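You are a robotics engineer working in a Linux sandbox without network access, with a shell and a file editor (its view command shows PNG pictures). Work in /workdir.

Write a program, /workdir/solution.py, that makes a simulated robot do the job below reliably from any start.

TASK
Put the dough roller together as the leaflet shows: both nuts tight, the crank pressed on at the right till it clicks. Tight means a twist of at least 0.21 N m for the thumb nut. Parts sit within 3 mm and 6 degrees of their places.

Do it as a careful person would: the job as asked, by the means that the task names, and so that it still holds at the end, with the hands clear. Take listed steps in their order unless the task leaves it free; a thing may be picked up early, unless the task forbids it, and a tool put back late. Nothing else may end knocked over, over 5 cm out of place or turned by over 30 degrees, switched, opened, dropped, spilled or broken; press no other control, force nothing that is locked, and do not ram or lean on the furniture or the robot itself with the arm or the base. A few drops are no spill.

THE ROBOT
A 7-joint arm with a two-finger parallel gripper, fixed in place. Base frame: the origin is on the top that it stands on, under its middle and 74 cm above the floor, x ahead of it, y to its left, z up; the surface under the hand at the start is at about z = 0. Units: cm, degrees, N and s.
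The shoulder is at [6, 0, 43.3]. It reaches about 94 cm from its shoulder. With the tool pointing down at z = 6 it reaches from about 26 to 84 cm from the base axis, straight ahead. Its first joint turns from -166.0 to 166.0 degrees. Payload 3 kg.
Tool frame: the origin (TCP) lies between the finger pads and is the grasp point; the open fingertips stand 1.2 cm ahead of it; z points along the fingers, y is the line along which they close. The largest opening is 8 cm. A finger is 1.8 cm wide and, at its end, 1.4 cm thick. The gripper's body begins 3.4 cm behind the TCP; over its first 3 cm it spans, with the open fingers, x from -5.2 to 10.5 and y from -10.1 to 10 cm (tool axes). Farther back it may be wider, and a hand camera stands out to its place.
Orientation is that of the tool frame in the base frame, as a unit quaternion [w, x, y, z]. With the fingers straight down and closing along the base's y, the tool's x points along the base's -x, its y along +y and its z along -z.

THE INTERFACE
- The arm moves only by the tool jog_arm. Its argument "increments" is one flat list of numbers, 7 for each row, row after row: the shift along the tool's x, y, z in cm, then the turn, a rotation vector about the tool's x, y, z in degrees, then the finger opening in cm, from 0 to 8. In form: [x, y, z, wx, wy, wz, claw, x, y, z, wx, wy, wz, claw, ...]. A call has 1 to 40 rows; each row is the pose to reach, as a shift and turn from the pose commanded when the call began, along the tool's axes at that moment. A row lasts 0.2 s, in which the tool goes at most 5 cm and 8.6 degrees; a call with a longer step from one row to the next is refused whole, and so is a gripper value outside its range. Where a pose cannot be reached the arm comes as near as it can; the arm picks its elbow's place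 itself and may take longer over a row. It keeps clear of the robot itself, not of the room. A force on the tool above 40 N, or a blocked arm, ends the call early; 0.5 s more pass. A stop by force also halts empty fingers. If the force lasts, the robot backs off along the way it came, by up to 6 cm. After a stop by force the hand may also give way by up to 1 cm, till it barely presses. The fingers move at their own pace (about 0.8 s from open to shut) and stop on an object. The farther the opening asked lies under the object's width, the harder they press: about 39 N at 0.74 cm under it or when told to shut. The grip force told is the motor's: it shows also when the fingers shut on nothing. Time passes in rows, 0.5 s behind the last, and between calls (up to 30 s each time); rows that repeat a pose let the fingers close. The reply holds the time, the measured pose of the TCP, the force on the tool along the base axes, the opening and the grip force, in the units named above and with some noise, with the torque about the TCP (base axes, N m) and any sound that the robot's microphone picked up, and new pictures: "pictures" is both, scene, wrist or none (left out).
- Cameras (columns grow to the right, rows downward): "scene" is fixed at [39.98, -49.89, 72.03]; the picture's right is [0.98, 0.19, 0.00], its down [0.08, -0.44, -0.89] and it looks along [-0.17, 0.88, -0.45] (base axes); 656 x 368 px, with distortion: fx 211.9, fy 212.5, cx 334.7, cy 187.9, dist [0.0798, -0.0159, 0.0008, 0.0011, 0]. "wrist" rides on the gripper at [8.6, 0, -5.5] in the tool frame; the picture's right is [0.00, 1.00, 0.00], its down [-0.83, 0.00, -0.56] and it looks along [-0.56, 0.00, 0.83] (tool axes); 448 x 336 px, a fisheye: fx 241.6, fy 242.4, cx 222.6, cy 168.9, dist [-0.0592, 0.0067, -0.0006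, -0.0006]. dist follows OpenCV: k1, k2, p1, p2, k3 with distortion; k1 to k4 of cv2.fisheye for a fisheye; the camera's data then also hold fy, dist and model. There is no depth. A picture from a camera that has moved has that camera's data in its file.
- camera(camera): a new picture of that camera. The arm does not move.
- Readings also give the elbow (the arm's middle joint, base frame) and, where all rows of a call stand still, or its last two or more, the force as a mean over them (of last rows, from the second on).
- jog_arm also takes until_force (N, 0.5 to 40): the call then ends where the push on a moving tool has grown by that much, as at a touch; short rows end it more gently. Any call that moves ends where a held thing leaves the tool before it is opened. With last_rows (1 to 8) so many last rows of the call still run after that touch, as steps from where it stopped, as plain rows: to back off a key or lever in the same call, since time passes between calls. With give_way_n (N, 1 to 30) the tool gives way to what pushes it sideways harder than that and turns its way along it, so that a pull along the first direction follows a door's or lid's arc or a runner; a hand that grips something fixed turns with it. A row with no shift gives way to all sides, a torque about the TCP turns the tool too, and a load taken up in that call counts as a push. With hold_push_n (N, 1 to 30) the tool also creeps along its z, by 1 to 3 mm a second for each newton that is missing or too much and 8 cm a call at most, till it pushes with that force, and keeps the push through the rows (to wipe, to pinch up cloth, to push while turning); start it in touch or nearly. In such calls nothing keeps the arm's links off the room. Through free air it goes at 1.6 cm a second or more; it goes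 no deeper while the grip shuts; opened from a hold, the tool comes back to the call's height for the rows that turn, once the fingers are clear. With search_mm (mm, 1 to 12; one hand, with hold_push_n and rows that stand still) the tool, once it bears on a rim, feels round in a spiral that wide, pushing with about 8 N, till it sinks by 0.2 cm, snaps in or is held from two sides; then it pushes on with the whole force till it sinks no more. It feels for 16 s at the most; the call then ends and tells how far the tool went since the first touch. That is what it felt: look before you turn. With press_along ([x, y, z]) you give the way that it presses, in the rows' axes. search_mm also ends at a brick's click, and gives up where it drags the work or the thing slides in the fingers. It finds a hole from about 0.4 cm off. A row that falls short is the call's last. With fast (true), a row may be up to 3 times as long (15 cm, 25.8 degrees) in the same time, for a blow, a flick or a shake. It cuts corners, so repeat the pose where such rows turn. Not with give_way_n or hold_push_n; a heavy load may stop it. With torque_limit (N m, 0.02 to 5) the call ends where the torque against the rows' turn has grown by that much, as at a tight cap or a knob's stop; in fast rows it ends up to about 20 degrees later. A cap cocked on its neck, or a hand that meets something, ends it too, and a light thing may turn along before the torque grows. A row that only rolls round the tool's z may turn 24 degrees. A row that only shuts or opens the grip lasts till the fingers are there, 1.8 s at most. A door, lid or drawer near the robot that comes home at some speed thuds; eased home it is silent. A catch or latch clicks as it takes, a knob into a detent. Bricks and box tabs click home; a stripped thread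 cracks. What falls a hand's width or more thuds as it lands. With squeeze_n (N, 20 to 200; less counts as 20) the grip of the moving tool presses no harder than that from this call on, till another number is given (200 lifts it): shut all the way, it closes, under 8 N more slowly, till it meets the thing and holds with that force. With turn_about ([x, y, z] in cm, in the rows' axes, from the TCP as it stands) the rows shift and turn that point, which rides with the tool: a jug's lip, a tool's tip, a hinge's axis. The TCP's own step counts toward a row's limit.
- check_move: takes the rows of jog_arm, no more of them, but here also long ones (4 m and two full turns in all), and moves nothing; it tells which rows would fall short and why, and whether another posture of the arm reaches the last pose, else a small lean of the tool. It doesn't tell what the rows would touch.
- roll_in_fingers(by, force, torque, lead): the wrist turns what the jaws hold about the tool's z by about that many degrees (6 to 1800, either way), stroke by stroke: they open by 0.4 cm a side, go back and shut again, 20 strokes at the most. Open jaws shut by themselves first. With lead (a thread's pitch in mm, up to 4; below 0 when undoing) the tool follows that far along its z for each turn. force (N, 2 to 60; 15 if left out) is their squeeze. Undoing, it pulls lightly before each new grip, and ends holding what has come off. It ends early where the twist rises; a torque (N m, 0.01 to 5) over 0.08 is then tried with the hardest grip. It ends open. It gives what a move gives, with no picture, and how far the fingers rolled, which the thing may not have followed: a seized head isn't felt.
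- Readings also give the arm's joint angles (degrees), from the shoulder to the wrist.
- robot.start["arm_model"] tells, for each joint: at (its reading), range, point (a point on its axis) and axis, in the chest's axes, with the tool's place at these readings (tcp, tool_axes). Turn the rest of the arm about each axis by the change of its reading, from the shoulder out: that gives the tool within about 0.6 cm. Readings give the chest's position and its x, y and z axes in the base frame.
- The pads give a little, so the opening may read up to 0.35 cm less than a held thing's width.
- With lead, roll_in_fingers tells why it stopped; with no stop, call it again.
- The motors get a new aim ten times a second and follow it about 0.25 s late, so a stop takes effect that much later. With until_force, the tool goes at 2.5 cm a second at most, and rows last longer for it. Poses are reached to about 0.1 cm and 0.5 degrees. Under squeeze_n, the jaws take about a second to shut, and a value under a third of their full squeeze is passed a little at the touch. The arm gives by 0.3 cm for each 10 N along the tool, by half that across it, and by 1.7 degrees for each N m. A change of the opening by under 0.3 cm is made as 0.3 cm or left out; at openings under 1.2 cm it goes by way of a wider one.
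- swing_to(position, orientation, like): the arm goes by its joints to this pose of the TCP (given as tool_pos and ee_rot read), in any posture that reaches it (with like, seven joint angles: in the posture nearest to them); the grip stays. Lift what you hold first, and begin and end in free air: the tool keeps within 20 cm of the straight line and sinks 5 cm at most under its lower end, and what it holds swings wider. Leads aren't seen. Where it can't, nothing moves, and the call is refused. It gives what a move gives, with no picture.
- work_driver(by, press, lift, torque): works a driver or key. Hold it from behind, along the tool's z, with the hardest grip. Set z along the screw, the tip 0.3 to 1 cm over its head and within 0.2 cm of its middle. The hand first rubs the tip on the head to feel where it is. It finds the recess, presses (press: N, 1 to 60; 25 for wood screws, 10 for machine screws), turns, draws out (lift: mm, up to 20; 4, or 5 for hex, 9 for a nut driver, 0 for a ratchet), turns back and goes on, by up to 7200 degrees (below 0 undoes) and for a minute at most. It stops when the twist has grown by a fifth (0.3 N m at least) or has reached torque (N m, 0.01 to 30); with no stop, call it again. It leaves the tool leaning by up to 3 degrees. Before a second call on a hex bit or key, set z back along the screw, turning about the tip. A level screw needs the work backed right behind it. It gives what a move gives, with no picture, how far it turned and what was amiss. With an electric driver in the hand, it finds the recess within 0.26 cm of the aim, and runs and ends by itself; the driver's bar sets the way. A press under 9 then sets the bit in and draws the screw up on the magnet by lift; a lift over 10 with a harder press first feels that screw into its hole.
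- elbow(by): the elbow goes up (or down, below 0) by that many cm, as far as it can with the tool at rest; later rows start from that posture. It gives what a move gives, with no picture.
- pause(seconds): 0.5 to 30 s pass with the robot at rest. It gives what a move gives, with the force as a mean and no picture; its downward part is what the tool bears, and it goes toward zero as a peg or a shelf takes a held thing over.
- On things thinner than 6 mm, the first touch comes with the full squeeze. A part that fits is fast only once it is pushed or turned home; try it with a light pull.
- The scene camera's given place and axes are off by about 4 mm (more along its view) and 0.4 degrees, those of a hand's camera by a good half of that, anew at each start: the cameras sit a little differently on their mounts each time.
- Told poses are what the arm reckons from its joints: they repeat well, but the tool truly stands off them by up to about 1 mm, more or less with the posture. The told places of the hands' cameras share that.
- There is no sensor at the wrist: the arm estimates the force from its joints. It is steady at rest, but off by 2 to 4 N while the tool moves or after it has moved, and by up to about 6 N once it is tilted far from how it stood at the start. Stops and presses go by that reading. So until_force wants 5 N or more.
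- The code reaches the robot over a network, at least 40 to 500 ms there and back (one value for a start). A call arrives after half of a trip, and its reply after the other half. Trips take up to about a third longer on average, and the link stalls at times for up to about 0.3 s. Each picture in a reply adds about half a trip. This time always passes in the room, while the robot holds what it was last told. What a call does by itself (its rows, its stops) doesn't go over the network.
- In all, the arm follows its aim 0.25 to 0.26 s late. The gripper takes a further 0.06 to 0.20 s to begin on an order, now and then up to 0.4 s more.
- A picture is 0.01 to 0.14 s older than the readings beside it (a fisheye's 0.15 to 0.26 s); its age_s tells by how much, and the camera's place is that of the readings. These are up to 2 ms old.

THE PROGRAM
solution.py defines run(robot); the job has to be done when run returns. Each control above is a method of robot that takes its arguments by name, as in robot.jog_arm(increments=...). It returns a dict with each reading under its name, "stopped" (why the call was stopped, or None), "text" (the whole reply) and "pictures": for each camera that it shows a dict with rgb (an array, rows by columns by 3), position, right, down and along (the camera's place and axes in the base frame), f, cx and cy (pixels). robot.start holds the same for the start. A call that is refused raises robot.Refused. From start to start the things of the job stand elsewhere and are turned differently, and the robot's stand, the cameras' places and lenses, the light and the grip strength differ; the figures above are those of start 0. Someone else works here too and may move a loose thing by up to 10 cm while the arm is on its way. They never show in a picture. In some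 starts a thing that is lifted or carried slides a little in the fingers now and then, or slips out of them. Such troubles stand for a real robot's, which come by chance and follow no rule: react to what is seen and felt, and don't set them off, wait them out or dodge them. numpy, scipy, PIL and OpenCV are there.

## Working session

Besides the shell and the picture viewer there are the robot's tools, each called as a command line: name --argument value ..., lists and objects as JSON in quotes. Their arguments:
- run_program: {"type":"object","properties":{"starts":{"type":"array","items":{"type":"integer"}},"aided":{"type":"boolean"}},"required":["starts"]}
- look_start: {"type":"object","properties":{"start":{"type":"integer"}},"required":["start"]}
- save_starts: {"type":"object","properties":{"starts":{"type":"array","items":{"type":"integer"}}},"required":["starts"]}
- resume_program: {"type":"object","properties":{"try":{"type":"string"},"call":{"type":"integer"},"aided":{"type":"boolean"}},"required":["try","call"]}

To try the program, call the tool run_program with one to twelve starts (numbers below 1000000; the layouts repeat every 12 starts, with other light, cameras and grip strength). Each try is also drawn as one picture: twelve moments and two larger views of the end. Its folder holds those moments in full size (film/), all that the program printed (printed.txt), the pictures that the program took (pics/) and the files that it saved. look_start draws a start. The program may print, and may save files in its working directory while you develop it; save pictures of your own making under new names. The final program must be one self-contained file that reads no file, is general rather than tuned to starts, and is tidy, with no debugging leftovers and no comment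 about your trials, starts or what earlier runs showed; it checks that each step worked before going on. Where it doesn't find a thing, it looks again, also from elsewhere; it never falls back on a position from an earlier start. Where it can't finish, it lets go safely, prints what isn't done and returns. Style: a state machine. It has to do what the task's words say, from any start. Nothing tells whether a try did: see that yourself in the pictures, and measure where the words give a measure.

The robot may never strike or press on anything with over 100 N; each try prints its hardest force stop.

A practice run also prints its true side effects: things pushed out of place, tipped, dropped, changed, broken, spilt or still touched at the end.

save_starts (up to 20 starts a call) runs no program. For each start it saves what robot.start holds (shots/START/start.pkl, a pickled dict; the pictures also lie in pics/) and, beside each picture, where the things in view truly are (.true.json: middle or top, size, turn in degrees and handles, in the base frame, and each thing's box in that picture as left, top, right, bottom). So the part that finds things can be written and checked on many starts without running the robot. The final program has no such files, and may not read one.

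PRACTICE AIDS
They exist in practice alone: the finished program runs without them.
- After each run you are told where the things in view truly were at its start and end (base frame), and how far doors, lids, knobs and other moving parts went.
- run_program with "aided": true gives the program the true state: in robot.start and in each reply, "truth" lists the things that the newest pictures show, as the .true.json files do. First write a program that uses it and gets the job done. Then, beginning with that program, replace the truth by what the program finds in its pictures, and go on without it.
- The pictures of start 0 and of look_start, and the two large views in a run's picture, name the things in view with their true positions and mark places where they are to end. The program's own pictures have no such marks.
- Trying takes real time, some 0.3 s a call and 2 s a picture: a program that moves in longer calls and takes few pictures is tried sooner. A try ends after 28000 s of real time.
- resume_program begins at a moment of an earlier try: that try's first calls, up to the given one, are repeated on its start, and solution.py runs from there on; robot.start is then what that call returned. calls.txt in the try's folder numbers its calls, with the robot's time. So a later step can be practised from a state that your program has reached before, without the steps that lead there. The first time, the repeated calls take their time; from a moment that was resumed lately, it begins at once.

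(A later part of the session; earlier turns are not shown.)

```bash
cd /workdir; cat runs/007_start0/printed.txt | cut -c1-900
```

```text
[ 0.008  0.003  0.022  0.041 -0.019  0.088]
{'stopped': None, 'text': 'taken', 'taken': ''}
go [-0.04  -0.05  -0.01  -0.186  0.176  0.014] 2.2 [  8.9   1.   -8.9 148.8   0.3  30.5 -40.3] [  0.011   0.962  -0.001 148.895   0.004  30.149 -39.99 ]
 pause [-0.06  -0.02   0.01  -0.078  0.215  0.23 ]
 pause [-0.06  -0.02   0.01  -0.078  0.215  0.23 ]
 pause [-0.06  -0.02   0.01  -0.078  0.215  0.23 ]
 again [ 0.03  -0.02   0.     0.186 -0.176 -0.348]
 again [ 0.04   0.06  -0.01   0.029  0.255  0.23 ]
 again [-0.03   0.01  -0.03  -0.245 -0.333 -0.133]
 nudge (0.03, 0, 0) [-0.07  -0.02  -0.02   0.255 -0.029 -0.24 ] [-0.1, -0.5, -1.2]
 nudge (0.06, 0, 0) [ 0.09  -0.01   0.04  -0.401  0.098  0.376] [-0.4, -0.4, -1.4]
 nudge (0.06, 0.03, 0) [-0.01  -0.04   0.03   0.294 -0.137 -0.24 ] [0.4, -1.0, -0.3]
 nudge (0.06, 0.03, -0.03) [-0.03   0.05  -0.06   0.255 -0.029 -0.24 ] [-0.2, -0.8, -0.7]
 nudge (0, 0, 0) [ 0.06  -0.01   0.    -0.548  0.166  0.376] [1.2, 0.2, -1.4]
 nudge (0, 0, -3) [ 0.01  -0.04   0.07  -0.039  0.108  0.014] [0.7, -1.0, 0.4]
 nudge (0, 0, 0) [-0.04   0.04  -0.01  -0.039  0.108  0.014] [-0.2, 0.9, -2.3]
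 guarded (0, 0, -3) [ 0.01  -0.06  -0.03   0.225 -0.284  0.014] [-0.1, -0.1, -0.1] 20.5
 guarded (0, 0, 0) [ 0.03   0.04   0.02  -0.039  0.108  0.014] [0.2, -0.9, -1.7] 23.5
go [ 0.03   0.09   0.05  -0.029  0.027  0.041] 26.6 [ 30.7  27.6 -25.3 117.2  -8.7  24.4  56.8] [  9.915  25.386  -4.671 116.239 -27.77   27.043  69.549]
 pause [ 0.     0.05   0.03  -0.111 -0.074 -0.203]
 pause [ 0.     0.05   0.03  -0.111 -0.074 -0.203]
 pause [ 0.     0.05   0.03  -0.111 -0.074 -0.203]
 again [-0.01   0.05   0.03  -0.111 -0.074 -0.203]
 again [ 0.01  -0.01  -0.07   0.115  0.002  0.234]
 again [-0.09  -0.04   0.06   0.083 -0.123  0.28 ]
 nudge (0.03, 0, 0) [ 0.06  -0.03  -0.06   0.013 -0.106 -0.116] [0.7, -0.3, -2.3]
 nudge (0.06, 0, 0) [ 0.02   0.     0.07  -0.111 -0.074 -0.203] [0.9, 0.1, -2.4]
 nudge (0.06, 0.03, 0) [-0.05  -0.04  -0.05   0.019  0.398  0.251] [0.7, -0.5, -1.4]
 nudge (0.06, 0.03, -0.03) [ 0.03   0.06  -0.02   0.134  0.066 -0.505] [0.8, -1.0, -1.5]
 nudge (0, 0, 0) [-0.04   0.07   0.05  -0.013 -0.342  0.187] [0.7, -0.6, -2.4]
 nudge (0, 0, -3) [ 0.03   0.    -0.01  -0.348  0.051  0.316] [0.4, -0.9, 0.4]
 nudge (0, 0, 0) [ 0.01   0.03  -0.01   0.121 -0.052 -0.353] [0.5, -0.3, -3.5]
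 guarded (0, 0, -3) [-0.01  -0.07   0.07   0.365  0.031  0.19 ] [0.0, 0.4, 0.4] 45.3
 guarded (0, 0, 0) [-0.01  -0.04  -0.01   0.029  0.14   0.14 ] [-0.1, 0.7, -2.8] 48.1
go [-0.01  -0.09  -0.13   0.162  0.281  0.093] 52.4 [ 136.8   44.6 -110.7  170.1   61.3   48.7  118.9] None
 pause [ 0.01  -0.09  -0.13   0.221  0.059 -0.128]
 pause [ 0.01  -0.09  -0.13   0.221  0.059 -0.128]
 pause [ 0.01  -0.09  -0.13   0.221  0.059 -0.128]
 again [ 0.     0.02  -0.01   0.221  0.059 -0.128]
 again [ 0.    -0.05   0.07  -0.332 -0.089 -0.128]
 again [ 0.    -0.04  -0.08   0.221  0.059  0.455]
 nudge (0.03, 0, 0) [-0.03  -0.02   0.08   0.     0.    -0.128] [-1.2, -0.8, -1.0]
 nudge (0.06, 0, 0) [ 0.02   0.02  -0.01   0.     0.    -0.128] [0.0, 0.0, -1.9]
 nudge (0.06, 0.03, 0) [ 0.02   0.01  -0.01   0.     0.    -0.128] [0.1, -0.1, -1.8]
 nudge (0.06, 0.03, -0.03) [ 0.02   0.     0.01  -0.03   0.111  0.344] [0.6, -0.2, -0.8]
 nudge (0, 0, 0) [-0.03   0.03  -0.02  -0.14   0.081 -0.158] [0.5, 0.8, -1.3]
 nudge (0, 0, -3) [-0.02   0.02  -0.02  -0.03   0.111 -0.158] [1.0, -0.6, -0.1]
 nudge (0, 0, 0) [ 0.03  -0.04  -0.03  -0.03   0.111 -0.158] [-0.9, 0.7, -2.0]
 guarded (0, 0, -3) [ 0.04   0.06  -0.01   0.148 -0.554  0.204] [0.9, -0.5, 0.5] 70.9
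 guarded (0, 0, 0) [-0.03   0.     0.09  -0.111 -0.03   0.204] [1.1, -1.2, -1.3] 73.8
time: 73.8
tool_pos: [34.97, 5.0, 25.09]
ee_rot: [0.001, 0.966, 0.257, 0.0]
force: [1.1, -1.2, -1.3]
torque: [0.09, 0.19, -0.13]
grip_width: 8.0
finger_force: 0.0
joint angles: [131.6, 57.6, -104.0, 168.8, 69.6, 60.8, 114.2]
elbow: [-5.0, 24.52, 61.9]
joints allow a turn about the tool's z of: [0.0, -350.0]
chest position: [0.0, -0.01, 43.3]
chest axes: [[1.0, 0.0, 0.0], [0.0, 1.0, 0.0], [0.0, 0.0, 1.0]]
{'stopped': None, 'text': 'would fall short: row 1, 2 (row 1: joint 4 at its end (1 is at the shoulder); short by 56.5 cm and 0.0 degrees; another posture of the arm reaches the last pose)', 'would fall short': 'row 1, 2 (row 1: joint 4 at its end (1 is at the shoulder); short by 56.5 cm and 0.0 degrees; another posture of the arm reaches the last pose)', 'pictures': {}}
{'stopped': None, 'text': 'would fall short: row 1, 2 (row 1: joint 2, 7 at its end (1 is at the shoulder); short by 0.0 cm and 159.0 degrees; another posture of the arm reaches the last pose)', 'would fall short': 'row 1, 2 (row 1: joint 2, 7 at its end (1 is at the shoulder); short by 0.0 cm and 159.0 degrees; another posture of the arm reaches the last pose)', 'pictures': {}}
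```

```bash
cd /workdir && ls -R . | head -100
```

```text
.:
dev
pics
runs
shots
solution.py
src
start0
tmp

./dev:
ba.py
cam.py
draw.py
e1.py
lib0.py
shapes0.py

./pics:

./runs:
002_start1
003_start0
004_start0
005_start0
006_start0
007_start0

./runs/002_start1:
pics

./runs/002_start1/pics:
000_scene.json
000_scene.png
000_wrist.json
000_wrist.png

./runs/003_start0:
calls.txt
film
film.png
leaf0.pkl
pics
printed.txt
solution.py

./runs/003_start0/film:
00_0s.png
01_0s.png
02_0s.png
03_0s.png
04_0s.png
05_0s.png
06_4s.png
07_4s.png
08_4s.png
09_4s.png
10_4s.png
11_4s.png

./runs/003_start0/pics:
000_scene.json
000_scene.png
000_wrist.json
000_wrist.png
002_wrist.json
002_wrist.png

./runs/004_start0:
calls.txt
film
film.png
leaf0.pkl
leaf1.pkl
leaf10.pkl
leaf11.pkl
leaf2.pkl
leaf3.pkl
leaf4.pkl
leaf5.pkl
leaf6.pkl
leaf7.pkl
leaf8.pkl
leaf9.pkl
pics
printed.txt
solution.py

./runs/004_start0/film:
00_0s.png
01_0s.png
02_7s.png
03_7s.png
04_14s.png
05_14s.png
06_21s.png
07_21s.png
08_26s.png
09_26s.png
```

```bash
cd /workdir && cat src/10_geometry.py src/20_models.py
```

```text
import itertools

import cv2
import numpy as np
from scipy.spatial.transform import Rotation

# ---------------------------------------------------------------- geometry

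X, Y, Z = np.eye(3)


def unit(v):
    v = np.asarray(v, float)
    return v / (np.linalg.norm(v, axis=-1, keepdims=True) + 1e-12)


def shift(x=0.0, y=0.0, z=0.0):
    T = np.eye(4)
    T[:3, 3] = x, y, z
    return T


def turn(axis, degrees=1.0):
    """The turn about an axis; the axis' length multiplies the angle."""
    T = np.eye(4)
    T[:3, :3] = Rotation.from_rotvec(np.multiply(axis, degrees), degrees=True).as_matrix()
    return T


def frame(x_axis, y_axis, z_axis, origin=(0, 0, 0)):
    T = shift(*origin)
    T[:3, :3] = Rotation.from_matrix(np.array([x_axis, y_axis, z_axis], float).T).as_matrix()
    return T


def inverse(T):
    U = np.eye(4)
    U[:3, :3] = T[:3, :3].T
    U[:3, 3] = -T[:3, :3].T @ T[:3, 3]
    return U


def apply(T, points):
    return np.asarray(points, float) @ T[:3, :3].T + T[:3, 3]


def as_step(T):
    """A pose as six numbers: shift in cm and rotation vector in degrees."""
    return np.r_[T[:3, 3], Rotation.from_matrix(T[:3, :3]).as_rotvec(degrees=True)]


def from_step(step):
    return shift(*step[:3]) @ turn(step[3:])


def apart(A, B):
    """Distance and angle between two poses."""
    step = as_step(inverse(A) @ B)
    return np.linalg.norm(step[:3]), np.linalg.norm(step[3:])


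def heading(v):
    return np.degrees(np.arctan2(v[1], v[0]))


def wrap(degrees, period=360.0):
    return (degrees + period / 2) % period - period / 2


def steps(low, high, pitch):
    """Evenly spread values from low to high, no farther apart than pitch."""
    return np.linspace(low, high, int(np.ceil((high - low) / pitch - 1e-6)) + 1)


def grid(*axes):
    return np.stack(np.meshgrid(*axes, indexing="ij"), -1).reshape(-1, len(axes))


class Solid:
    """A box, or with axis (0, 1, 2) the cylinder that fills this box."""

    def __init__(self, colour, x, y, z, axis=None, rims=(-1, 1)):
        bounds = np.sort(np.array([(-b, b) if np.isscalar(b) else b for b in (x, y, z)], float))
        self.colour, self.axis, self.rims = colour, axis, rims
        self.centre, self.half = bounds.mean(1), (bounds[:, 1] - bounds[:, 0]) / 2
        if axis is not None:
            self.across = [i for i in range(3) if i != axis]
            self.radius = self.half[self.across[0]]

    def distance(self, points):
        """Signed distance of points from the surface."""
        q = np.abs(points - self.centre) - self.half
        if self.axis is not None:
            radial = np.linalg.norm((points - self.centre)[..., self.across], axis=-1)
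            q = np.stack([radial - self.radius, q[..., self.axis]], -1)
        return np.linalg.norm(np.maximum(q, 0), axis=-1) + np.minimum(q.max(-1), 0)

    def entry(self, origin, rays, grow=0.0):
        """How far along each ray it enters the solid; inf where it misses."""
        o = origin - self.centre
        d = np.where(np.abs(rays) < 1e-9, 1e-9, rays)
        a, b = (-self.half - grow - o) / d, (self.half + grow - o) / d
        near, far = np.minimum(a, b).max(1), np.maximum(a, b).min(1)
        if self.axis is not None:
            o, d = o[self.across], d[:, self.across]
            dd, od = (d * d).sum(1), d @ o
            square = od * od - dd * (o @ o - (self.radius + grow) ** 2)
            root = np.sqrt(np.maximum(square, 0))
            near = np.maximum(near, (-od - root) / dd)
            far = np.where(square > 0, np.minimum(far, (root - od) / dd), -np.inf)
        return np.where((near < far) & (near > 0), near, np.inf)

    def skin(self, pitch):
        """Points spread over the surface, and their normals."""
        points, normals = [], []
        if self.axis is None:
            for i, side in itertools.product(range(3), (-1, 1)):
                points.append(grid(*[[side * h] if j == i else steps(-h, h, pitch)
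                                     for j, h in enumerate(self.half)]))
                normals.append(np.tile(side * np.eye(3)[i], (len(points[-1]), 1)))
        else:
            along, length = np.eye(3)[self.axis], self.half[self.axis]
            ring = circle(self.axis, self.radius, pitch)[0]
            for h in steps(-length, length, pitch):
                points.append(ring + h * along)
                normals.append(ring / self.radius)
            for side, r in itertools.product((-1, 1), steps(0, self.radius, pitch)[:-1]):
                points.append(circle(self.axis, r, pitch)[0] + side * length * along)
                normals.append(np.tile(side * along, (len(points[-1]), 1)))
        return np.vstack(points) + self.centre, np.vstack(normals)


def rod(colour, axis, radius, span, at=(0.0, 0.0), rims=(-1, 1)):
    """A cylinder along an axis; at is its place along the other two."""
    bounds = [(c - radius, c + radius) for c in at]
    bounds.insert(axis, span)
    return Solid(colour, *bounds, axis=axis, rims=rims)


def circle(axis, radius, pitch):
    """Points and tangents of a circle about a coordinate axis."""
    count = max(8, int(np.ceil(2 * np.pi * radius / pitch))) if radius else 1
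    angle = (np.arange(count)[:, None] + 0.5) * 2 * np.pi / count
    u, v = np.eye(3)[(axis + 1) % 3], np.eye(3)[(axis + 2) % 3]
    return radius * (np.cos(angle) * u + np.sin(angle) * v), np.cos(angle) * v - np.sin(angle) * u


class Shape:
    """A union of solids. Bores are rods that only show as rims in its faces."""

    def __init__(self, solids, bores=(), pitch=0.25, edges=True):
        self.solids, self.bores, self.pitch = list(solids), list(bores), pitch
        self.low = np.min([s.centre - s.half for s in self.solids], 0)
        self.high = np.max([s.centre + s.half for s in self.solids], 0)
        self.centre = (self.low + self.high) / 2
        self.radius = np.linalg.norm(self.high - self.centre)
        if edges:
            self.edges, self.tangents = self._creases()

    def distance(self, points):
        return np.min([s.distance(points) for s in self.solids], 0)

    def skin(self, pitch):
        """Points of the outer surface, their normals and colours."""
        parts = [s.skin(pitch) for s in self.solids]
        points, normals = (np.vstack(a) for a in zip(*parts))
        colours = np.concatenate([[s.colour] * len(p) for s, (p, _) in zip(self.solids, parts)])
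        outer = self.distance(points + 0.02 * normals) > 0.01
        return points[outer], normals[outer], colours[outer]

    def _creases(self):
        found = []
        for solid in self.solids:
            for points, tangents, u, v in self._edges_of(solid):
                probes = [points + 0.01 * (a * u + b * v) for a in (-1, 1) for b in (-1, 1)]
                crease = sum(self.distance(p) < 0 for p in probes) % 2 == 1
                found.append(np.c_[points, tangents][crease])
        for bore in self.bores:
            found += [np.c_[p, t] for p, t, _, _ in self._edges_of(bore, self.pitch * 0.7)]
        found = np.vstack(found + [np.zeros((0, 6))])
        return found[:, :3], found[:, 3:]

    def _edges_of(self, solid, pitch=None):
        axes, pitch = np.eye(3), pitch or self.pitch
        if solid.axis is not None:
            ring, tangents = circle(solid.axis, solid.radius, pitch)
            for side in solid.rims:
                end = solid.centre + side * solid.half * axes[solid.axis]
                yield ring + end, tangents, unit(ring), axes[solid.axis]
            return
        for i, a, b in itertools.product(range(3), (-1, 1), (-1, 1)):
            u, v = axes[(i + 1) % 3], axes[(i + 2) % 3]
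            corner = solid.centre + solid.half * (a * u + b * v)
            points = corner + self._stations(solid.half[i], pitch)[:, None] * axes[i]
            yield points, np.tile(axes[i], (len(points), 1)), u, v

    @staticmethod
    def _stations(half, pitch):
        marks = steps(-half, half, pitch)
        return (marks[1:] + marks[:-1]) / 2

    def outline(self, eye):
        """Points and tangents of the creases and of the round sides as seen from eye."""
        points, tangents = [self.edges], [self.tangents]
        for s in self.solids:
            if s.axis is None:
                continue
            along = np.eye(3)[s.axis]
            toward = (eye - s.centre) * (1 - along)
            cosine = s.radius / np.linalg.norm(toward)
            if cosine > 0.9:
                continue
            line = s.centre + self._stations(s.half[s.axis], self.pitch)[:, None] * along
            sideways = np.sqrt(1 - cosine ** 2) * np.cross(along, unit(toward))
            for side in (-1, 1):
                points.append(line + s.radius * (cosine * unit(toward) + side * sideways))
                tangents.append(np.tile(along, (len(line), 1)))
        return np.vstack(points), np.vstack(tangents)


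def cast(bodies, origin, rays, grow=0.0):
    """Distance to the first of the (shape, pose) bodies along unit rays, and the colour there."""
    reach, colour = np.full(len(rays), np.inf), np.zeros(len(rays), int)
    for shape, T in bodies:
        centre = apply(T, shape.centre) - origin
        close = np.flatnonzero(centre @ centre - (rays @ centre) ** 2 < (shape.radius + abs(grow)) ** 2)
        if not len(close):
            continue
        o, d = apply(inverse(T), origin), rays[close] @ T[:3, :3]
        for solid in shape.solids:
            t = solid.entry(o, d, grow)
            nearer = t < reach[close]
            reach[close[nearer]], colour[close[nearer]] = t[nearer], solid.colour
    return reach, colour


# ---------------------------------------------------------------- the hand and the kit

WOOD, BLUE, RED, DARK, WHITE, STEEL, BROWN = range(7)
PALETTE = np.array([(190, 170, 122), (55, 85, 150), (200, 65, 60), (55, 55, 55),
                    (225, 225, 220), (170, 170, 170), (135, 85, 58)], float)
SHINY = np.isin(np.arange(len(PALETTE)), (WHITE, STEEL))
OPPONENT = np.array([(1 / 3, 1 / 3, 1 / 3), (-0.6, -0.6, 1.2), (1.0, -1.0, 0.0)], np.float32)
TONE = np.log(PALETTE + 30) @ OPPONENT.T

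OPEN = 8.0
PAD_HALF, PAD_TIP = 0.9, 1.0
DOWN = frame(-X, Y, -Z)
CAMERA = frame(Y, (-0.827, 0, -0.562), (-0.562, 0, 0.827), (8.6, 0, -5.5))


def hand_shape(opening):
    """Fingers, body and camera in the tool frame."""
    solids = [Solid(WHITE, 2.1, 10.3, (-5.0, -3.6)), Solid(WHITE, 2.7, 10.4, (-11.3, -5.0)),
              Solid(DARK, (-5.3, -2.4), 1.8, (-8.4, -4.6))]
    for side in (-1, 1):
        for colour, width, inner, outer, span in ((DARK, PAD_HALF, 0.0, 1.45, (-0.8, PAD_TIP)),
                                                  (WHITE, 1.0, 0.9, 2.1, (-2.0, -0.8)),
                                                  (WHITE, 1.05, 1.2, 2.7, (-3.6, -1.8))):
            solids.append(Solid(colour, width, (side * (opening / 2 + inner), side * (opening / 2 + outer)), span))
    return Shape(solids, edges=False)


CAMERA_BODY = Shape([Solid(DARK, (7.0, 10.9), 1.5, (-8.5, -4.9)), Solid(DARK, (2.5, 7.2), 0.8, (-10.2, -6.9))],
                    edges=False)
ROBOT_STAND = Shape([Solid(DARK, (-20.0, 16.0), 17.0, (7.0, 10.2)), rod(DARK, 2, 14.0, (0.0, 8.0))], edges=False)

POST_X, POST_Y, POST_TOP, PLATE_TOP, SOCKET_Y = 8.1, 1.9, 13.0, 1.4, 4.7
BLOCK_HEIGHT, TOP_HEIGHT, BAR_HEIGHT, AXLE_HEIGHT = 3.7, 1.6, 0.8, 3.0
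SHAFT_END = 11.1


def base_shape():
    solids = [Solid(STEEL, 9.5, 7.5, (0.2, PLATE_TOP))]
    rim = (PLATE_TOP, PLATE_TOP + 1.0)
    for a in (-1, 1):
        solids += [rod(STEEL, 2, 0.39, (PLATE_TOP, 10.0), (a * POST_X, -POST_Y), rims=(1,)),
                   rod(STEEL, 2, 0.39, (PLATE_TOP, 12.85), (a * POST_X, POST_Y), rims=(1,))]
        y = a * SOCKET_Y
        for b in (-1, 1):
            solids += [Solid(DARK, 3.47, (y + b * 1.61, y + b * 1.97), rim),
                       Solid(DARK, (b * 3.11, b * 3.47), (y - 1.97, y + 1.97), rim)]
    return Shape(solids, pitch=0.4)


def leaflet_shape():
    return Shape([Solid(WHITE, 21.0, (0.0, 32.0), (-0.3, 0.0))], pitch=0.8)


def post_holes(height):
    return [rod(DARK, 2, 0.48, (0, height), (0, a * POST_Y)) for a in (-1, 1)]


def roller_shape(colour, right_end):
    return Shape([rod(colour, 0, 1.75, 6.63), rod(STEEL, 0, 0.59, (-9.1, right_end)),
                  rod(STEEL, 0, 0.8, 7.1, rims=())])


BASE_SHAPE = base_shape()
BLOCK_SHAPE = Shape([Solid(BLUE, 0.9, 2.9, (0, 2.4))]
                    + [Solid(BLUE, 0.9, (a * 0.67, a * 2.9), (0, BLOCK_HEIGHT)) for a in (-1, 1)],
                    post_holes(BLOCK_HEIGHT), 0.2)
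TOP_SHAPE = Shape([Solid(DARK, 0.9, 2.9, (0, TOP_HEIGHT))], post_holes(TOP_HEIGHT), 0.2)
BAR_SHAPE = Shape([Solid(STEEL, 9.5, 1.1, (0, BAR_HEIGHT))],
                  [rod(DARK, 2, 0.49, (0, BAR_HEIGHT), (a * POST_X, 0)) for a in (-1, 1)])
NUT_SHAPE = Shape([rod(RED, 2, 1.46, (0.55, 1.6)), rod(RED, 2, 0.8, (0, 0.55), rims=())],
                  [rod(DARK, 2, 0.42, (0, 1.6))], 0.15)
SHELF_SHAPE = Shape([Solid(WHITE, 3.0, 1.45, (0, 4.1)), Solid(WHITE, 6.38, 2.48, (4.1, 4.62))]
                    + [Solid(WHITE, (a * 5.84, a * 6.38), 2.48, (4.1, 6.08)) for a in (-1, 1)], pitch=0.3)
PLAIN_SHAPE = roller_shape(WHITE, 9.1)
DRIVE_SHAPE = roller_shape(STEEL, SHAFT_END)
CRANK_SHAPE = Shape([rod(STEEL, 0, 1.08, (0, 1.95)), Solid(STEEL, (0, 0.7), (0.8, 5.5), 0.67),
                     rod(STEEL, 0, 1.1, (0, 0.7), (5.5, 0)), rod(BROWN, 0, 1.07, (0.7, 4.92), (5.5, 0))],
                    [rod(DARK, 0, 0.78, (0, 1.4), rims=(-1,))], 0.2)
```

```bash
cd /workdir && cat src/30_fit.py src/50_arm.py dev/e1.py dev/draw.py
```

```text
# ---------------------------------------------------------------- fitting shapes to pictures

def fisheye_or_radial(lens, local):
    """Pixel places of points given in a camera's axes."""
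    k = lens["dist"]
    x, y, z = local[..., 0], local[..., 1], local[..., 2]
    if lens.get("model") == "fisheye":
        r = np.hypot(x, y) + 1e-9
        angle = np.minimum(np.arctan2(r, z), 1.5)
        a2 = angle * angle
        scale = angle * (1 + a2 * (k[0] + a2 * (k[1] + a2 * (k[2] + a2 * k[3])))) / r
        u, v = x * scale, y * scale
    else:
        depth = np.maximum(z, 0.45 * np.hypot(x, y) + 1e-6)
        a, b = x / depth, y / depth
        r2 = a * a + b * b
        scale = 1 + r2 * (k[0] + r2 * (k[1] + r2 * k[4]))
        u = a * scale + 2 * k[2] * a * b + k[3] * (r2 + 2 * a * a)
        v = b * scale + k[2] * (r2 + 2 * b * b) + 2 * k[3] * a * b
    return np.stack([lens["cx"] + lens["f"] * u, lens["cy"] + lens["fy"] * v], -1)


def sample(image, pixels):
    """Bilinear samples of an image at an array of pixel places."""
    flat = np.clip(pixels.reshape(-1, 2), -1e4, 1e4).astype(np.float32)
    padded = np.zeros((-(-max(len(flat), 1) // 512) * 512, 2), np.float32)
    padded[:len(flat)] = flat
    values = cv2.remap(image, padded.reshape(-1, 512, 2), None, cv2.INTER_LINEAR,
                       borderMode=cv2.BORDER_REPLICATE)
    return values.reshape(len(padded), -1)[:len(flat)].reshape(pixels.shape[:-1] + image.shape[2:])


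class View:
    """One picture with its camera. A wrist picture also knows the hand that is in it."""

    def __init__(self, picture, tool=None, opening=8.0, mount=None):
        self.lens = {k: v for k, v in picture.items() if k != "rgb"}
        self.rgb = np.ascontiguousarray(picture["rgb"])
        self.smooth = cv2.GaussianBlur(self.rgb.astype(np.float32), (0, 0), 0.6)
        self.told = frame(picture["right"], picture["down"], picture["along"], picture["position"])
        self.tool, self.opening = tool, opening
        self.hand = [] if tool is None else [(hand_shape(opening), tool)]
        self.remount(np.eye(4) if mount is None else mount)

    def remount(self, mount):
        """Corrects the told place of the camera by the error of its mount."""
        self.pose = self.told @ mount
        self.eye = self.pose[:3, 3]

    def project(self, points):
        return fisheye_or_radial(self.lens, (points - self.eye) @ self.pose[:3, :3])

    def shows(self, pixels, border=3):
        height, width = self.rgb.shape[:2]
        u, v = pixels[..., 0], pixels[..., 1]
        inside = (u > border) & (u < width - 1 - border) & (v > border) & (v < height - 1 - border)
        if self.tool is not None:
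            inside &= np.hypot(u - self.lens["cx"], v - self.lens["cy"]) < 0.9 * self.lens["f"]
        return inside

    def sees(self, points, bodies=()):
        """Which points lie in the picture, hidden neither by the hand nor by the bodies."""
        seen = self.shows(self.project(points))
        index = np.flatnonzero(seen)
        rays = points[index] - self.eye
        depth, rays = np.linalg.norm(rays, axis=1), unit(rays)
        first = np.minimum(cast(bodies, self.eye, rays, -0.02)[0], cast(self.hand, self.eye, rays, 0.25)[0])
        seen[index] = first > depth - 0.05
        return seen


class Edges:
    """The edges of a posed shape that a view shows, and the contrast found across each."""

    PITCH = 0.5

    def __init__(self, view, shape, T, others, reach):
        bodies = [(shape, T)] + list(others)
        points, tangents = shape.outline(apply(inverse(T), view.eye))
        points, tangents = apply(T, points), tangents @ T[:3, :3].T
        slant = np.linalg.norm(np.cross(tangents, unit(points - view.eye)), axis=1)
        keep = view.sees(points, bodies) & (slant > 0.25)
        self.view, self.points, tangents = view, points[keep], tangents[keep]
        self.pixels = view.project(self.points)
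        slopes = np.stack([view.project(self.points + 0.01 * a) - self.pixels for a in (X, Y, Z)], -1) / 0.01
        along = np.einsum("nij,nj->ni", slopes, tangents)
        self.length = np.minimum(np.linalg.norm(along, axis=1) * shape.pitch / 3, 1.5)
        along = unit(along)
        self.normals = np.stack([-along[:, 1], along[:, 0]], 1)
        self.slopes = np.einsum("ni,nij->nj", self.normals, slopes)
        aside = self.slopes / (self.slopes ** 2).sum(1, keepdims=True)
        before, after = (cast(bodies, view.eye, unit(self.points + s * aside - view.eye))[1] for s in (-1, 1))
        self.contrast = before != after
        self.weight = self.length * np.where(self.contrast, 1.0, 0.4)
        self.offsets = np.arange(-reach, reach + 1e-6, self.PITCH)
        self.strength = self._profiles(along, before, after)
        behind, ahead = (sample(view.smooth, self.pixels + s * self.normals).sum(1) for s in (-1.5, 1.5))
        self.bloom = 0.45 * (behind - ahead) / (behind + ahead + 1)  # light bleeds into the darker side

    def _profiles(self, along, before, after):
        across = np.r_[self.offsets[0] - self.PITCH, self.offsets, self.offsets[-1] + self.PITCH]
        places = self.pixels[:, None] + across[:, None] * self.normals[:, None]
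        colours = sum(sample(self.view.smooth, places + s * along[:, None]) for s in (-1.3, 0, 1.3)) / 3
        level = colours.mean(1, keepdims=True) + 30
        change = ((colours[:, 2:] - colours[:, :-2]) / level) @ OPPONENT.T
        expected = TONE[after] - TONE[before]
        expected[SHINY[before] | SHINY[after], 0] *= 0.0
        expected[(before == DARK) != (after == DARK), 0] = np.where(after == DARK, -1, 1)[
            (before == DARK) != (after == DARK)]
        sure = np.linalg.norm(expected, axis=1, keepdims=True) > 0.15
        agreement = np.einsum("nmc,nc->nm", unit(change), unit(expected))
        gate = np.where(sure, np.clip(0.6 + 1.5 * agreement, 0.1, 1.0), 1.0)
        return np.linalg.norm(change, axis=2) * gate * self.view.shows(places[:, 1:-1], 1)

    def peaks(self, count=3):
        """Offsets in pixels and firmness (0 to 1) of the strongest edges across each point."""
        a, b, c = self.strength[:, :-2], self.strength[:, 1:-1], self.strength[:, 2:]
        height = np.where((b > a) & (b >= c), b, 0)
        offset = self.offsets[1:-1] + self.PITCH * np.clip(0.5 * (a - c) / (a - 2 * b + c - 1e-9), -1, 1)
        best = np.argsort(-height, 1)[:, :count]
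        height = np.take_along_axis(height, best, 1)
        return np.take_along_axis(offset, best, 1) - self.bloom[:, None], firmness(height)

    def motion(self, T):
        """Pixels that each point moves across its edge for a small step of the frame T."""
        slopes = self.slopes @ T[:3, :3]
        return np.c_[slopes, np.radians(np.cross(apply(inverse(T), self.points), slopes))]


def firmness(strength):
    return strength ** 2 / (strength ** 2 + 0.06 ** 2)


def pull(offsets, firm, moved, width):
    """For each edge point: the offset that its nearby peaks agree on, and their weight."""
    share = firm * np.exp(-0.5 * ((offsets - moved[:, None]) / width) ** 2)
    total = share.sum(1) + 1e-9
    return (share * offsets).sum(1) / total, total / (total + 0.3) * firm.max(1, initial=0)


def search(shape, T, views, others, spans, pivot=np.eye(4)):
    """The best pose on a grid of steps of T @ pivot. spans maps a step's index to (range, pitch)."""
    index = list(spans)
    trials = grid(*[steps(-span, span, pitch) for span, pitch in spans.values()])
    score = np.zeros(len(trials))
    for view in views:
        distance = np.linalg.norm(apply(T, shape.centre) - view.eye)
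        travel = np.linalg.norm([s if i < 3 else np.radians(s) * shape.radius for i, (s, _) in spans.items()])
        edges = Edges(view, shape, T, others, min(np.ceil(travel * view.lens["f"] / distance) + 3, 45))
        if not len(edges.points):
            continue
        firm = cv2.GaussianBlur(np.sqrt(edges.strength * firmness(edges.strength)), (9, 1), 1.6)
        firm = np.minimum(firm, 0.5) * edges.weight[:, None]
        moved = edges.motion(T @ pivot)[:, index] @ trials.T
        column = np.clip(np.rint((moved - edges.offsets[0]) / Edges.PITCH), 0, firm.shape[1] - 1)
        score += np.take_along_axis(firm, column.astype(int), 1).sum(0)
    step = np.zeros(6)
    step[index] = trials[score.argmax()]
    return T @ pivot @ from_step(step) @ inverse(pivot)


class Fit:
    """A refined pose, the share of its outline that was found, and the spread of its six numbers."""

    def __init__(self, pose, support, seen, spread):
        self.pose, self.support, self.seen, self.spread = pose, support, seen, spread


def refine(shape, T, views, others, freedom, pivot=np.eye(4), widths=(2.0, 1.2, 0.8)):
    """Draws a pose onto the edges in the views; freedom is the prior spread of the steps of T @ pivot."""
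    stiffness = np.diag(1 / np.maximum(freedom, 1e-4) ** 2)
    start, total = T @ pivot, np.zeros(6)
    for width in widths:
        here = start @ from_step(total)
        edges = [Edges(v, shape, here @ inverse(pivot), others, 2 * width + 2) for v in views]
        motion = np.vstack([e.motion(here) for e in edges])
        weight = np.concatenate([e.weight for e in edges])
        offsets, firm = (np.vstack(a) for a in zip(*[e.peaks() for e in edges]))
        step = np.zeros(6)
        for _ in range(8):
            target, trust = pull(offsets, firm, motion @ step, width)
            weighted = motion.T * (weight * trust)
            normal = weighted @ motion + stiffness
            step = np.linalg.solve(normal, weighted @ target - stiffness @ total)
        total += step
    counted = np.concatenate([e.length * e.contrast for e in edges])
    found = (firm * (np.abs(offsets - (motion @ step)[:, None]) < 1.0)).max(1, initial=0)
    return Fit(start @ from_step(total) @ inverse(pivot), counted @ found / (counted.sum() + 1e-6),
               counted.sum(), np.sqrt(np.diag(np.linalg.inv(normal))))


def calibrate(views, bodies, mount):
    """Finds the error of the wrist camera's mount from views of resting bodies.

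    Returns it with the bodies' poses. The arm's own error is allowed for in each view."""
    spreads = [[0.25] * 3 + [0.3] * 3] + [[1, 1, 0.05, 0.03, 0.03, 3]] * len(bodies)
    spreads += [[0.02] * 3 + [0.02] * 3] * len(views)
    stiffness = np.diag(1 / np.concatenate(spreads) ** 2)
    total = np.zeros((len(spreads), 6))
    total[0] = as_step(mount)
    for width in (3.0, 2.0, 1.2, 0.8, 0.8):
        posed = [(shape, T @ from_step(step)) for (shape, T), step in zip(bodies, total[1:])]
        rows = []
        for k, view in enumerate(views, 1 + len(bodies)):
            view.remount(from_step(total[0] + total[k]))
            for i, (shape, T) in enumerate(posed):
                edges = Edges(view, shape, T, posed[:i] + posed[i + 1:], 2 * width + 2)
                motion = np.zeros((len(edges.points),) + total.shape)
                motion[:, 0] = motion[:, k] = -edges.motion(view.pose)
                motion[:, 1 + i] = edges.motion(T)
                rows.append((motion.reshape(len(motion), total.size), edges.weight, *edges.peaks()))
        motion, weight, offsets, firm = (np.concatenate(a) for a in zip(*rows))
        step = np.zeros(total.size)
        for _ in range(8):
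            target, trust = pull(offsets, firm, motion @ step, width)
            weighted = motion.T * (weight * trust)
            step = np.linalg.solve(weighted @ motion + stiffness, weighted @ target - stiffness @ total.ravel())
        total += step.reshape(total.shape)
    mount = from_step(total[0])
    for view in views:
        view.remount(mount)
    return mount, [T @ from_step(step) for (_, T), step in zip(bodies, total[1:])]


# ---------------------------------------------------------------- the arm

def tool_pose(reading):
    w, x, y, z = reading["ee_rot"]
    T = shift(*reading["tool_pos"])
    T[:3, :3] = Rotation.from_quat([x, y, z, w]).as_matrix()
    return T


class Kinematics:
    """The arm's joints as robot.start tells them, kept to postures with the elbow up."""

    MARGIN = 4.0

    def __init__(self, start):
        model = start["arm_model"]
        chest = frame(*start["chest axes"], start["chest position"])
        self.zero = np.array(model["at"])
        self.points, self.axes = apply(chest, model["point"]), unit(model["axis"]) @ chest[:3, :3].T
        self.tool = chest @ frame(*model["tool_axes"], model["tcp"])
        self.low, self.high = np.array(model["range"]).T + [[self.MARGIN], [-self.MARGIN]]
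        self.skew = np.cross(np.eye(3), self.axes[:, None])
        self.shoulder = self.points[1]

    def forward(self, joints):
        """The tool's pose, and a point and the axis of each joint."""
        angle = np.radians(joints - self.zero)[:, None, None]
        turns = np.eye(3) + np.sin(angle) * self.skew + (1 - np.cos(angle)) * (self.skew @ self.skew)
        R, t = np.eye(3), np.zeros(3)
        points, axes = np.empty((7, 3)), np.empty((7, 3))
        for i in range(7):
            points[i], axes[i] = R @ self.points[i] + t, R @ self.axes[i]
            R = R @ turns[i]
            t = points[i] - R @ self.points[i]
        T = shift(*t)
        T[:3, :3] = R
        return T @ self.tool, points, axes

    def track(self, goal, joints, settle=0.0, rounds=40):
        """The joints near these that reach the goal, or None. settle draws the elbow upright."""
        joints = np.array(joints, float)
        for count in range(rounds):
            T, points, axes = self.forward(joints)
            spin = Rotation.from_matrix(goal[:3, :3] @ T[:3, :3].T).as_rotvec()
            error = np.r_[goal[:3, 3] - T[:3, 3], 30 * spin]
            size = np.linalg.norm(error)
            if size < 0.05 and (count > 8 or not settle):
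                return joints
            J = np.vstack([np.cross(axes, T[:3, 3] - points).T, 30 * axes.T])
            solve = J.T @ np.linalg.inv(J @ J.T + (0.05 + 0.3 * min(size, 10)) * np.eye(6))
            drift = -settle * np.radians(joints) * [0, 0, 1, 0, 0.15, 0, 0] * (count < 9)
            change = solve @ error * min(1, 15 / (size + 1e-9)) + drift - solve @ (J @ drift)
            joints = np.clip(joints + np.degrees(change), self.low, self.high)
        return None

    def solve(self, goal):
        """All upright postures for the goal: they differ by a whole turn of the last joint, at most."""
        to_goal = goal[:3, 3] - 10 * goal[:3, 2] - self.shoulder
        far = np.clip((np.hypot(*to_goal[:2]) - 25) / 55, 0, 1)
        seed = np.array([heading(to_goal), 10 + 55 * far, 0, 150 - 95 * far, 0, 30 + 30 * far, 0])
        home = self.forward(seed)[0]
        roll = heading(home[:3, :2].T @ goal[:3, 0])
        for last in sorted((roll, roll - 360), key=lambda a: abs(a + 45)):
            if self.low[6] - 30 < last < self.high[6] + 30:
                joints = self.track(goal, np.clip(seed + last * np.eye(7)[6], self.low, self.high), 0.7)
                if joints is not None and abs(joints[2]) < 50 and abs(joints[4]) < 100:
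                    return joints
        return None


class Arm:
    """Moves the tool along poses in the base frame and keeps the newest reading."""

    def __init__(self, robot):
        self.robot, self.reading = robot, robot.start
        self.kinematics = Kinematics(robot.start)
        self.claw = OPEN
        self.mount = np.eye(4)

    @property
    def pose(self):
        return tool_pose(self.reading)

    @property
    def joints(self):
        return np.array(self.reading["joint angles"], float)

    @property
    def width(self):
        return self.reading["grip_width"]

    def call(self, control, **arguments):
        self.reading = getattr(self.robot, control)(**arguments)
        return self.reading

    def follow(self, poses, claw=None, **options):
        """Runs one row for each pose; returns why it stopped early, or None."""
        self.claw = self.claw if claw is None else float(np.clip(claw, 0, OPEN))
        for first in range(0, len(poses), 40):
            here = inverse(self.pose)
            rows = [np.r_[as_step(here @ T), self.claw] for T in poses[first:first + 40]]
            if self.call("jog_arm", increments=np.round(rows, 4).ravel().tolist(), **options)["stopped"]:
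                return self.reading["stopped"]
        return None

    def go(self, goal, claw=None, pace=2.5, rest=1, **options):
        """A straight move at no more than pace cm a row."""
        return self.follow(line(self.pose, goal, pace) + [goal] * rest, claw, **options)

    def look(self):
        reading = self.call("camera", camera="wrist")
        return View(reading["pictures"]["wrist"], self.pose, self.width, self.mount)


def line(start, goal, pace):
    step = as_step(inverse(start) @ goal)
    count = int(max(np.linalg.norm(step[:3]) / pace, np.linalg.norm(step[3:]) / min(7.0, 6 * pace))) + 1
    return [start @ from_step(step * k / count) for k in range(1, count + 1)]
def run(robot):
    np.set_printoptions(precision=3,suppress=True,linewidth=170)
    A=Arm(robot); K=A.kinematics
    print(as_step(inverse(K.forward(A.joints)[0])@A.pose))
    r=robot.camera(camera='wrist'); print({k:v for k,v in r.items() if k!='pictures'})
    def err(T): return np.r_[A.pose[:3,3]-T[:3,3],as_step(inverse(T)@A.pose)[3:]]
    for T in (shift(50,0,25)@turn(Z,40)@DOWN,shift(70,5,25)@turn(Z,-40)@turn(Y,-20)@DOWN,shift(35,5,25)@turn(Z,-150)@DOWN):
        A.go(T,pace=4,rest=0); print('go',err(T),A.reading['time'],A.joints,K.solve(T))
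        for i in range(3):
            A.call('pause',seconds=.5); print(' pause',err(T))
        for i in range(3):
            A.go(T,rest=0); print(' again',err(T))
        for d in ((.03,0,0),(.06,0,0),(.06,.03,0),(.06,.03,-.03),(0,0,0),(0,0,-3),(0,0,0)):
            U=shift(*d)@T; A.go(U,rest=0,pace=.5); print(' nudge',d,err(U),A.reading['force'])
        for d in ((0,0,-3),(0,0,0)):
            U=shift(*d)@T; A.go(U,rest=0,pace=.3,until_force=6); print(' guarded',d,err(U),A.reading['force'],A.reading['time'])
    print(A.reading['text'])
    print(robot.check_move(increments=[-60,0,0,0,0,0,8,-80,0,10,0,0,0,8]))
    print(robot.check_move(increments=[0,0,0,0,0,170,8,0,0,0,0,0,-170,8]))
import pickle
def q2T(p,q):
    T=shift(*p); T[:3,:3]=Rotation.from_quat([q[1],q[2],q[3],q[0]]).as_matrix(); return T
def loadview(f,mount=None,opening=8.):
    p=pickle.load(open(f,'rb')); return View(p,q2T(p['tool_pos'],p['ee_rot']),opening,mount)
def planar(x,y,yaw,z=0): return shift(x,y,z)@turn(Z,yaw)
def draw(view,bodies,sc=3,focus=None,pad=12,size=None):
    im=view.rgb[...,::-1]
    im=(255*np.clip(im/np.percentile(im,99),0,1)**.75).astype(np.uint8)
    es=[Edges(view,s,T,bodies[:i]+bodies[i+1:],2) for i,(s,T) in enumerate(bodies)]
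    x0=y0=0
    if focus is not None and len(es[focus].pixels):
        px=es[focus].pixels; x0,y0=np.maximum(px.min(0)-pad,0).astype(int); x1,y1=(px.max(0)+pad).astype(int); im=im[y0:y1,x0:x1]
    if size: sc=min(size[0]/im.shape[1],size[1]/im.shape[0])
    im=cv2.resize(im,None,fx=sc,fy=sc,interpolation=cv2.INTER_CUBIC)
    for e in es:
        for p,c in zip(e.pixels,e.contrast):
            cv2.circle(im,(int(((p[0]-x0+.5)*sc-.5)*16),int(((p[1]-y0+.5)*sc-.5)*16)),14,(0,255,0) if c else (255,0,255),-1,cv2.LINE_AA,4)
    return im
def tile(ims,n):
    h=max(i.shape[0] for i in ims); w=max(i.shape[1] for i in ims)
    ims=[cv2.copyMakeBorder(i,0,h-i.shape[0],0,w-i.shape[1],0) for i in ims]
    while len(ims)%n: ims.append(np.zeros_like(ims[0]))
    return np.vstack([np.hstack(ims[i:i+n]) for i in range(0,len(ims),n)])
```

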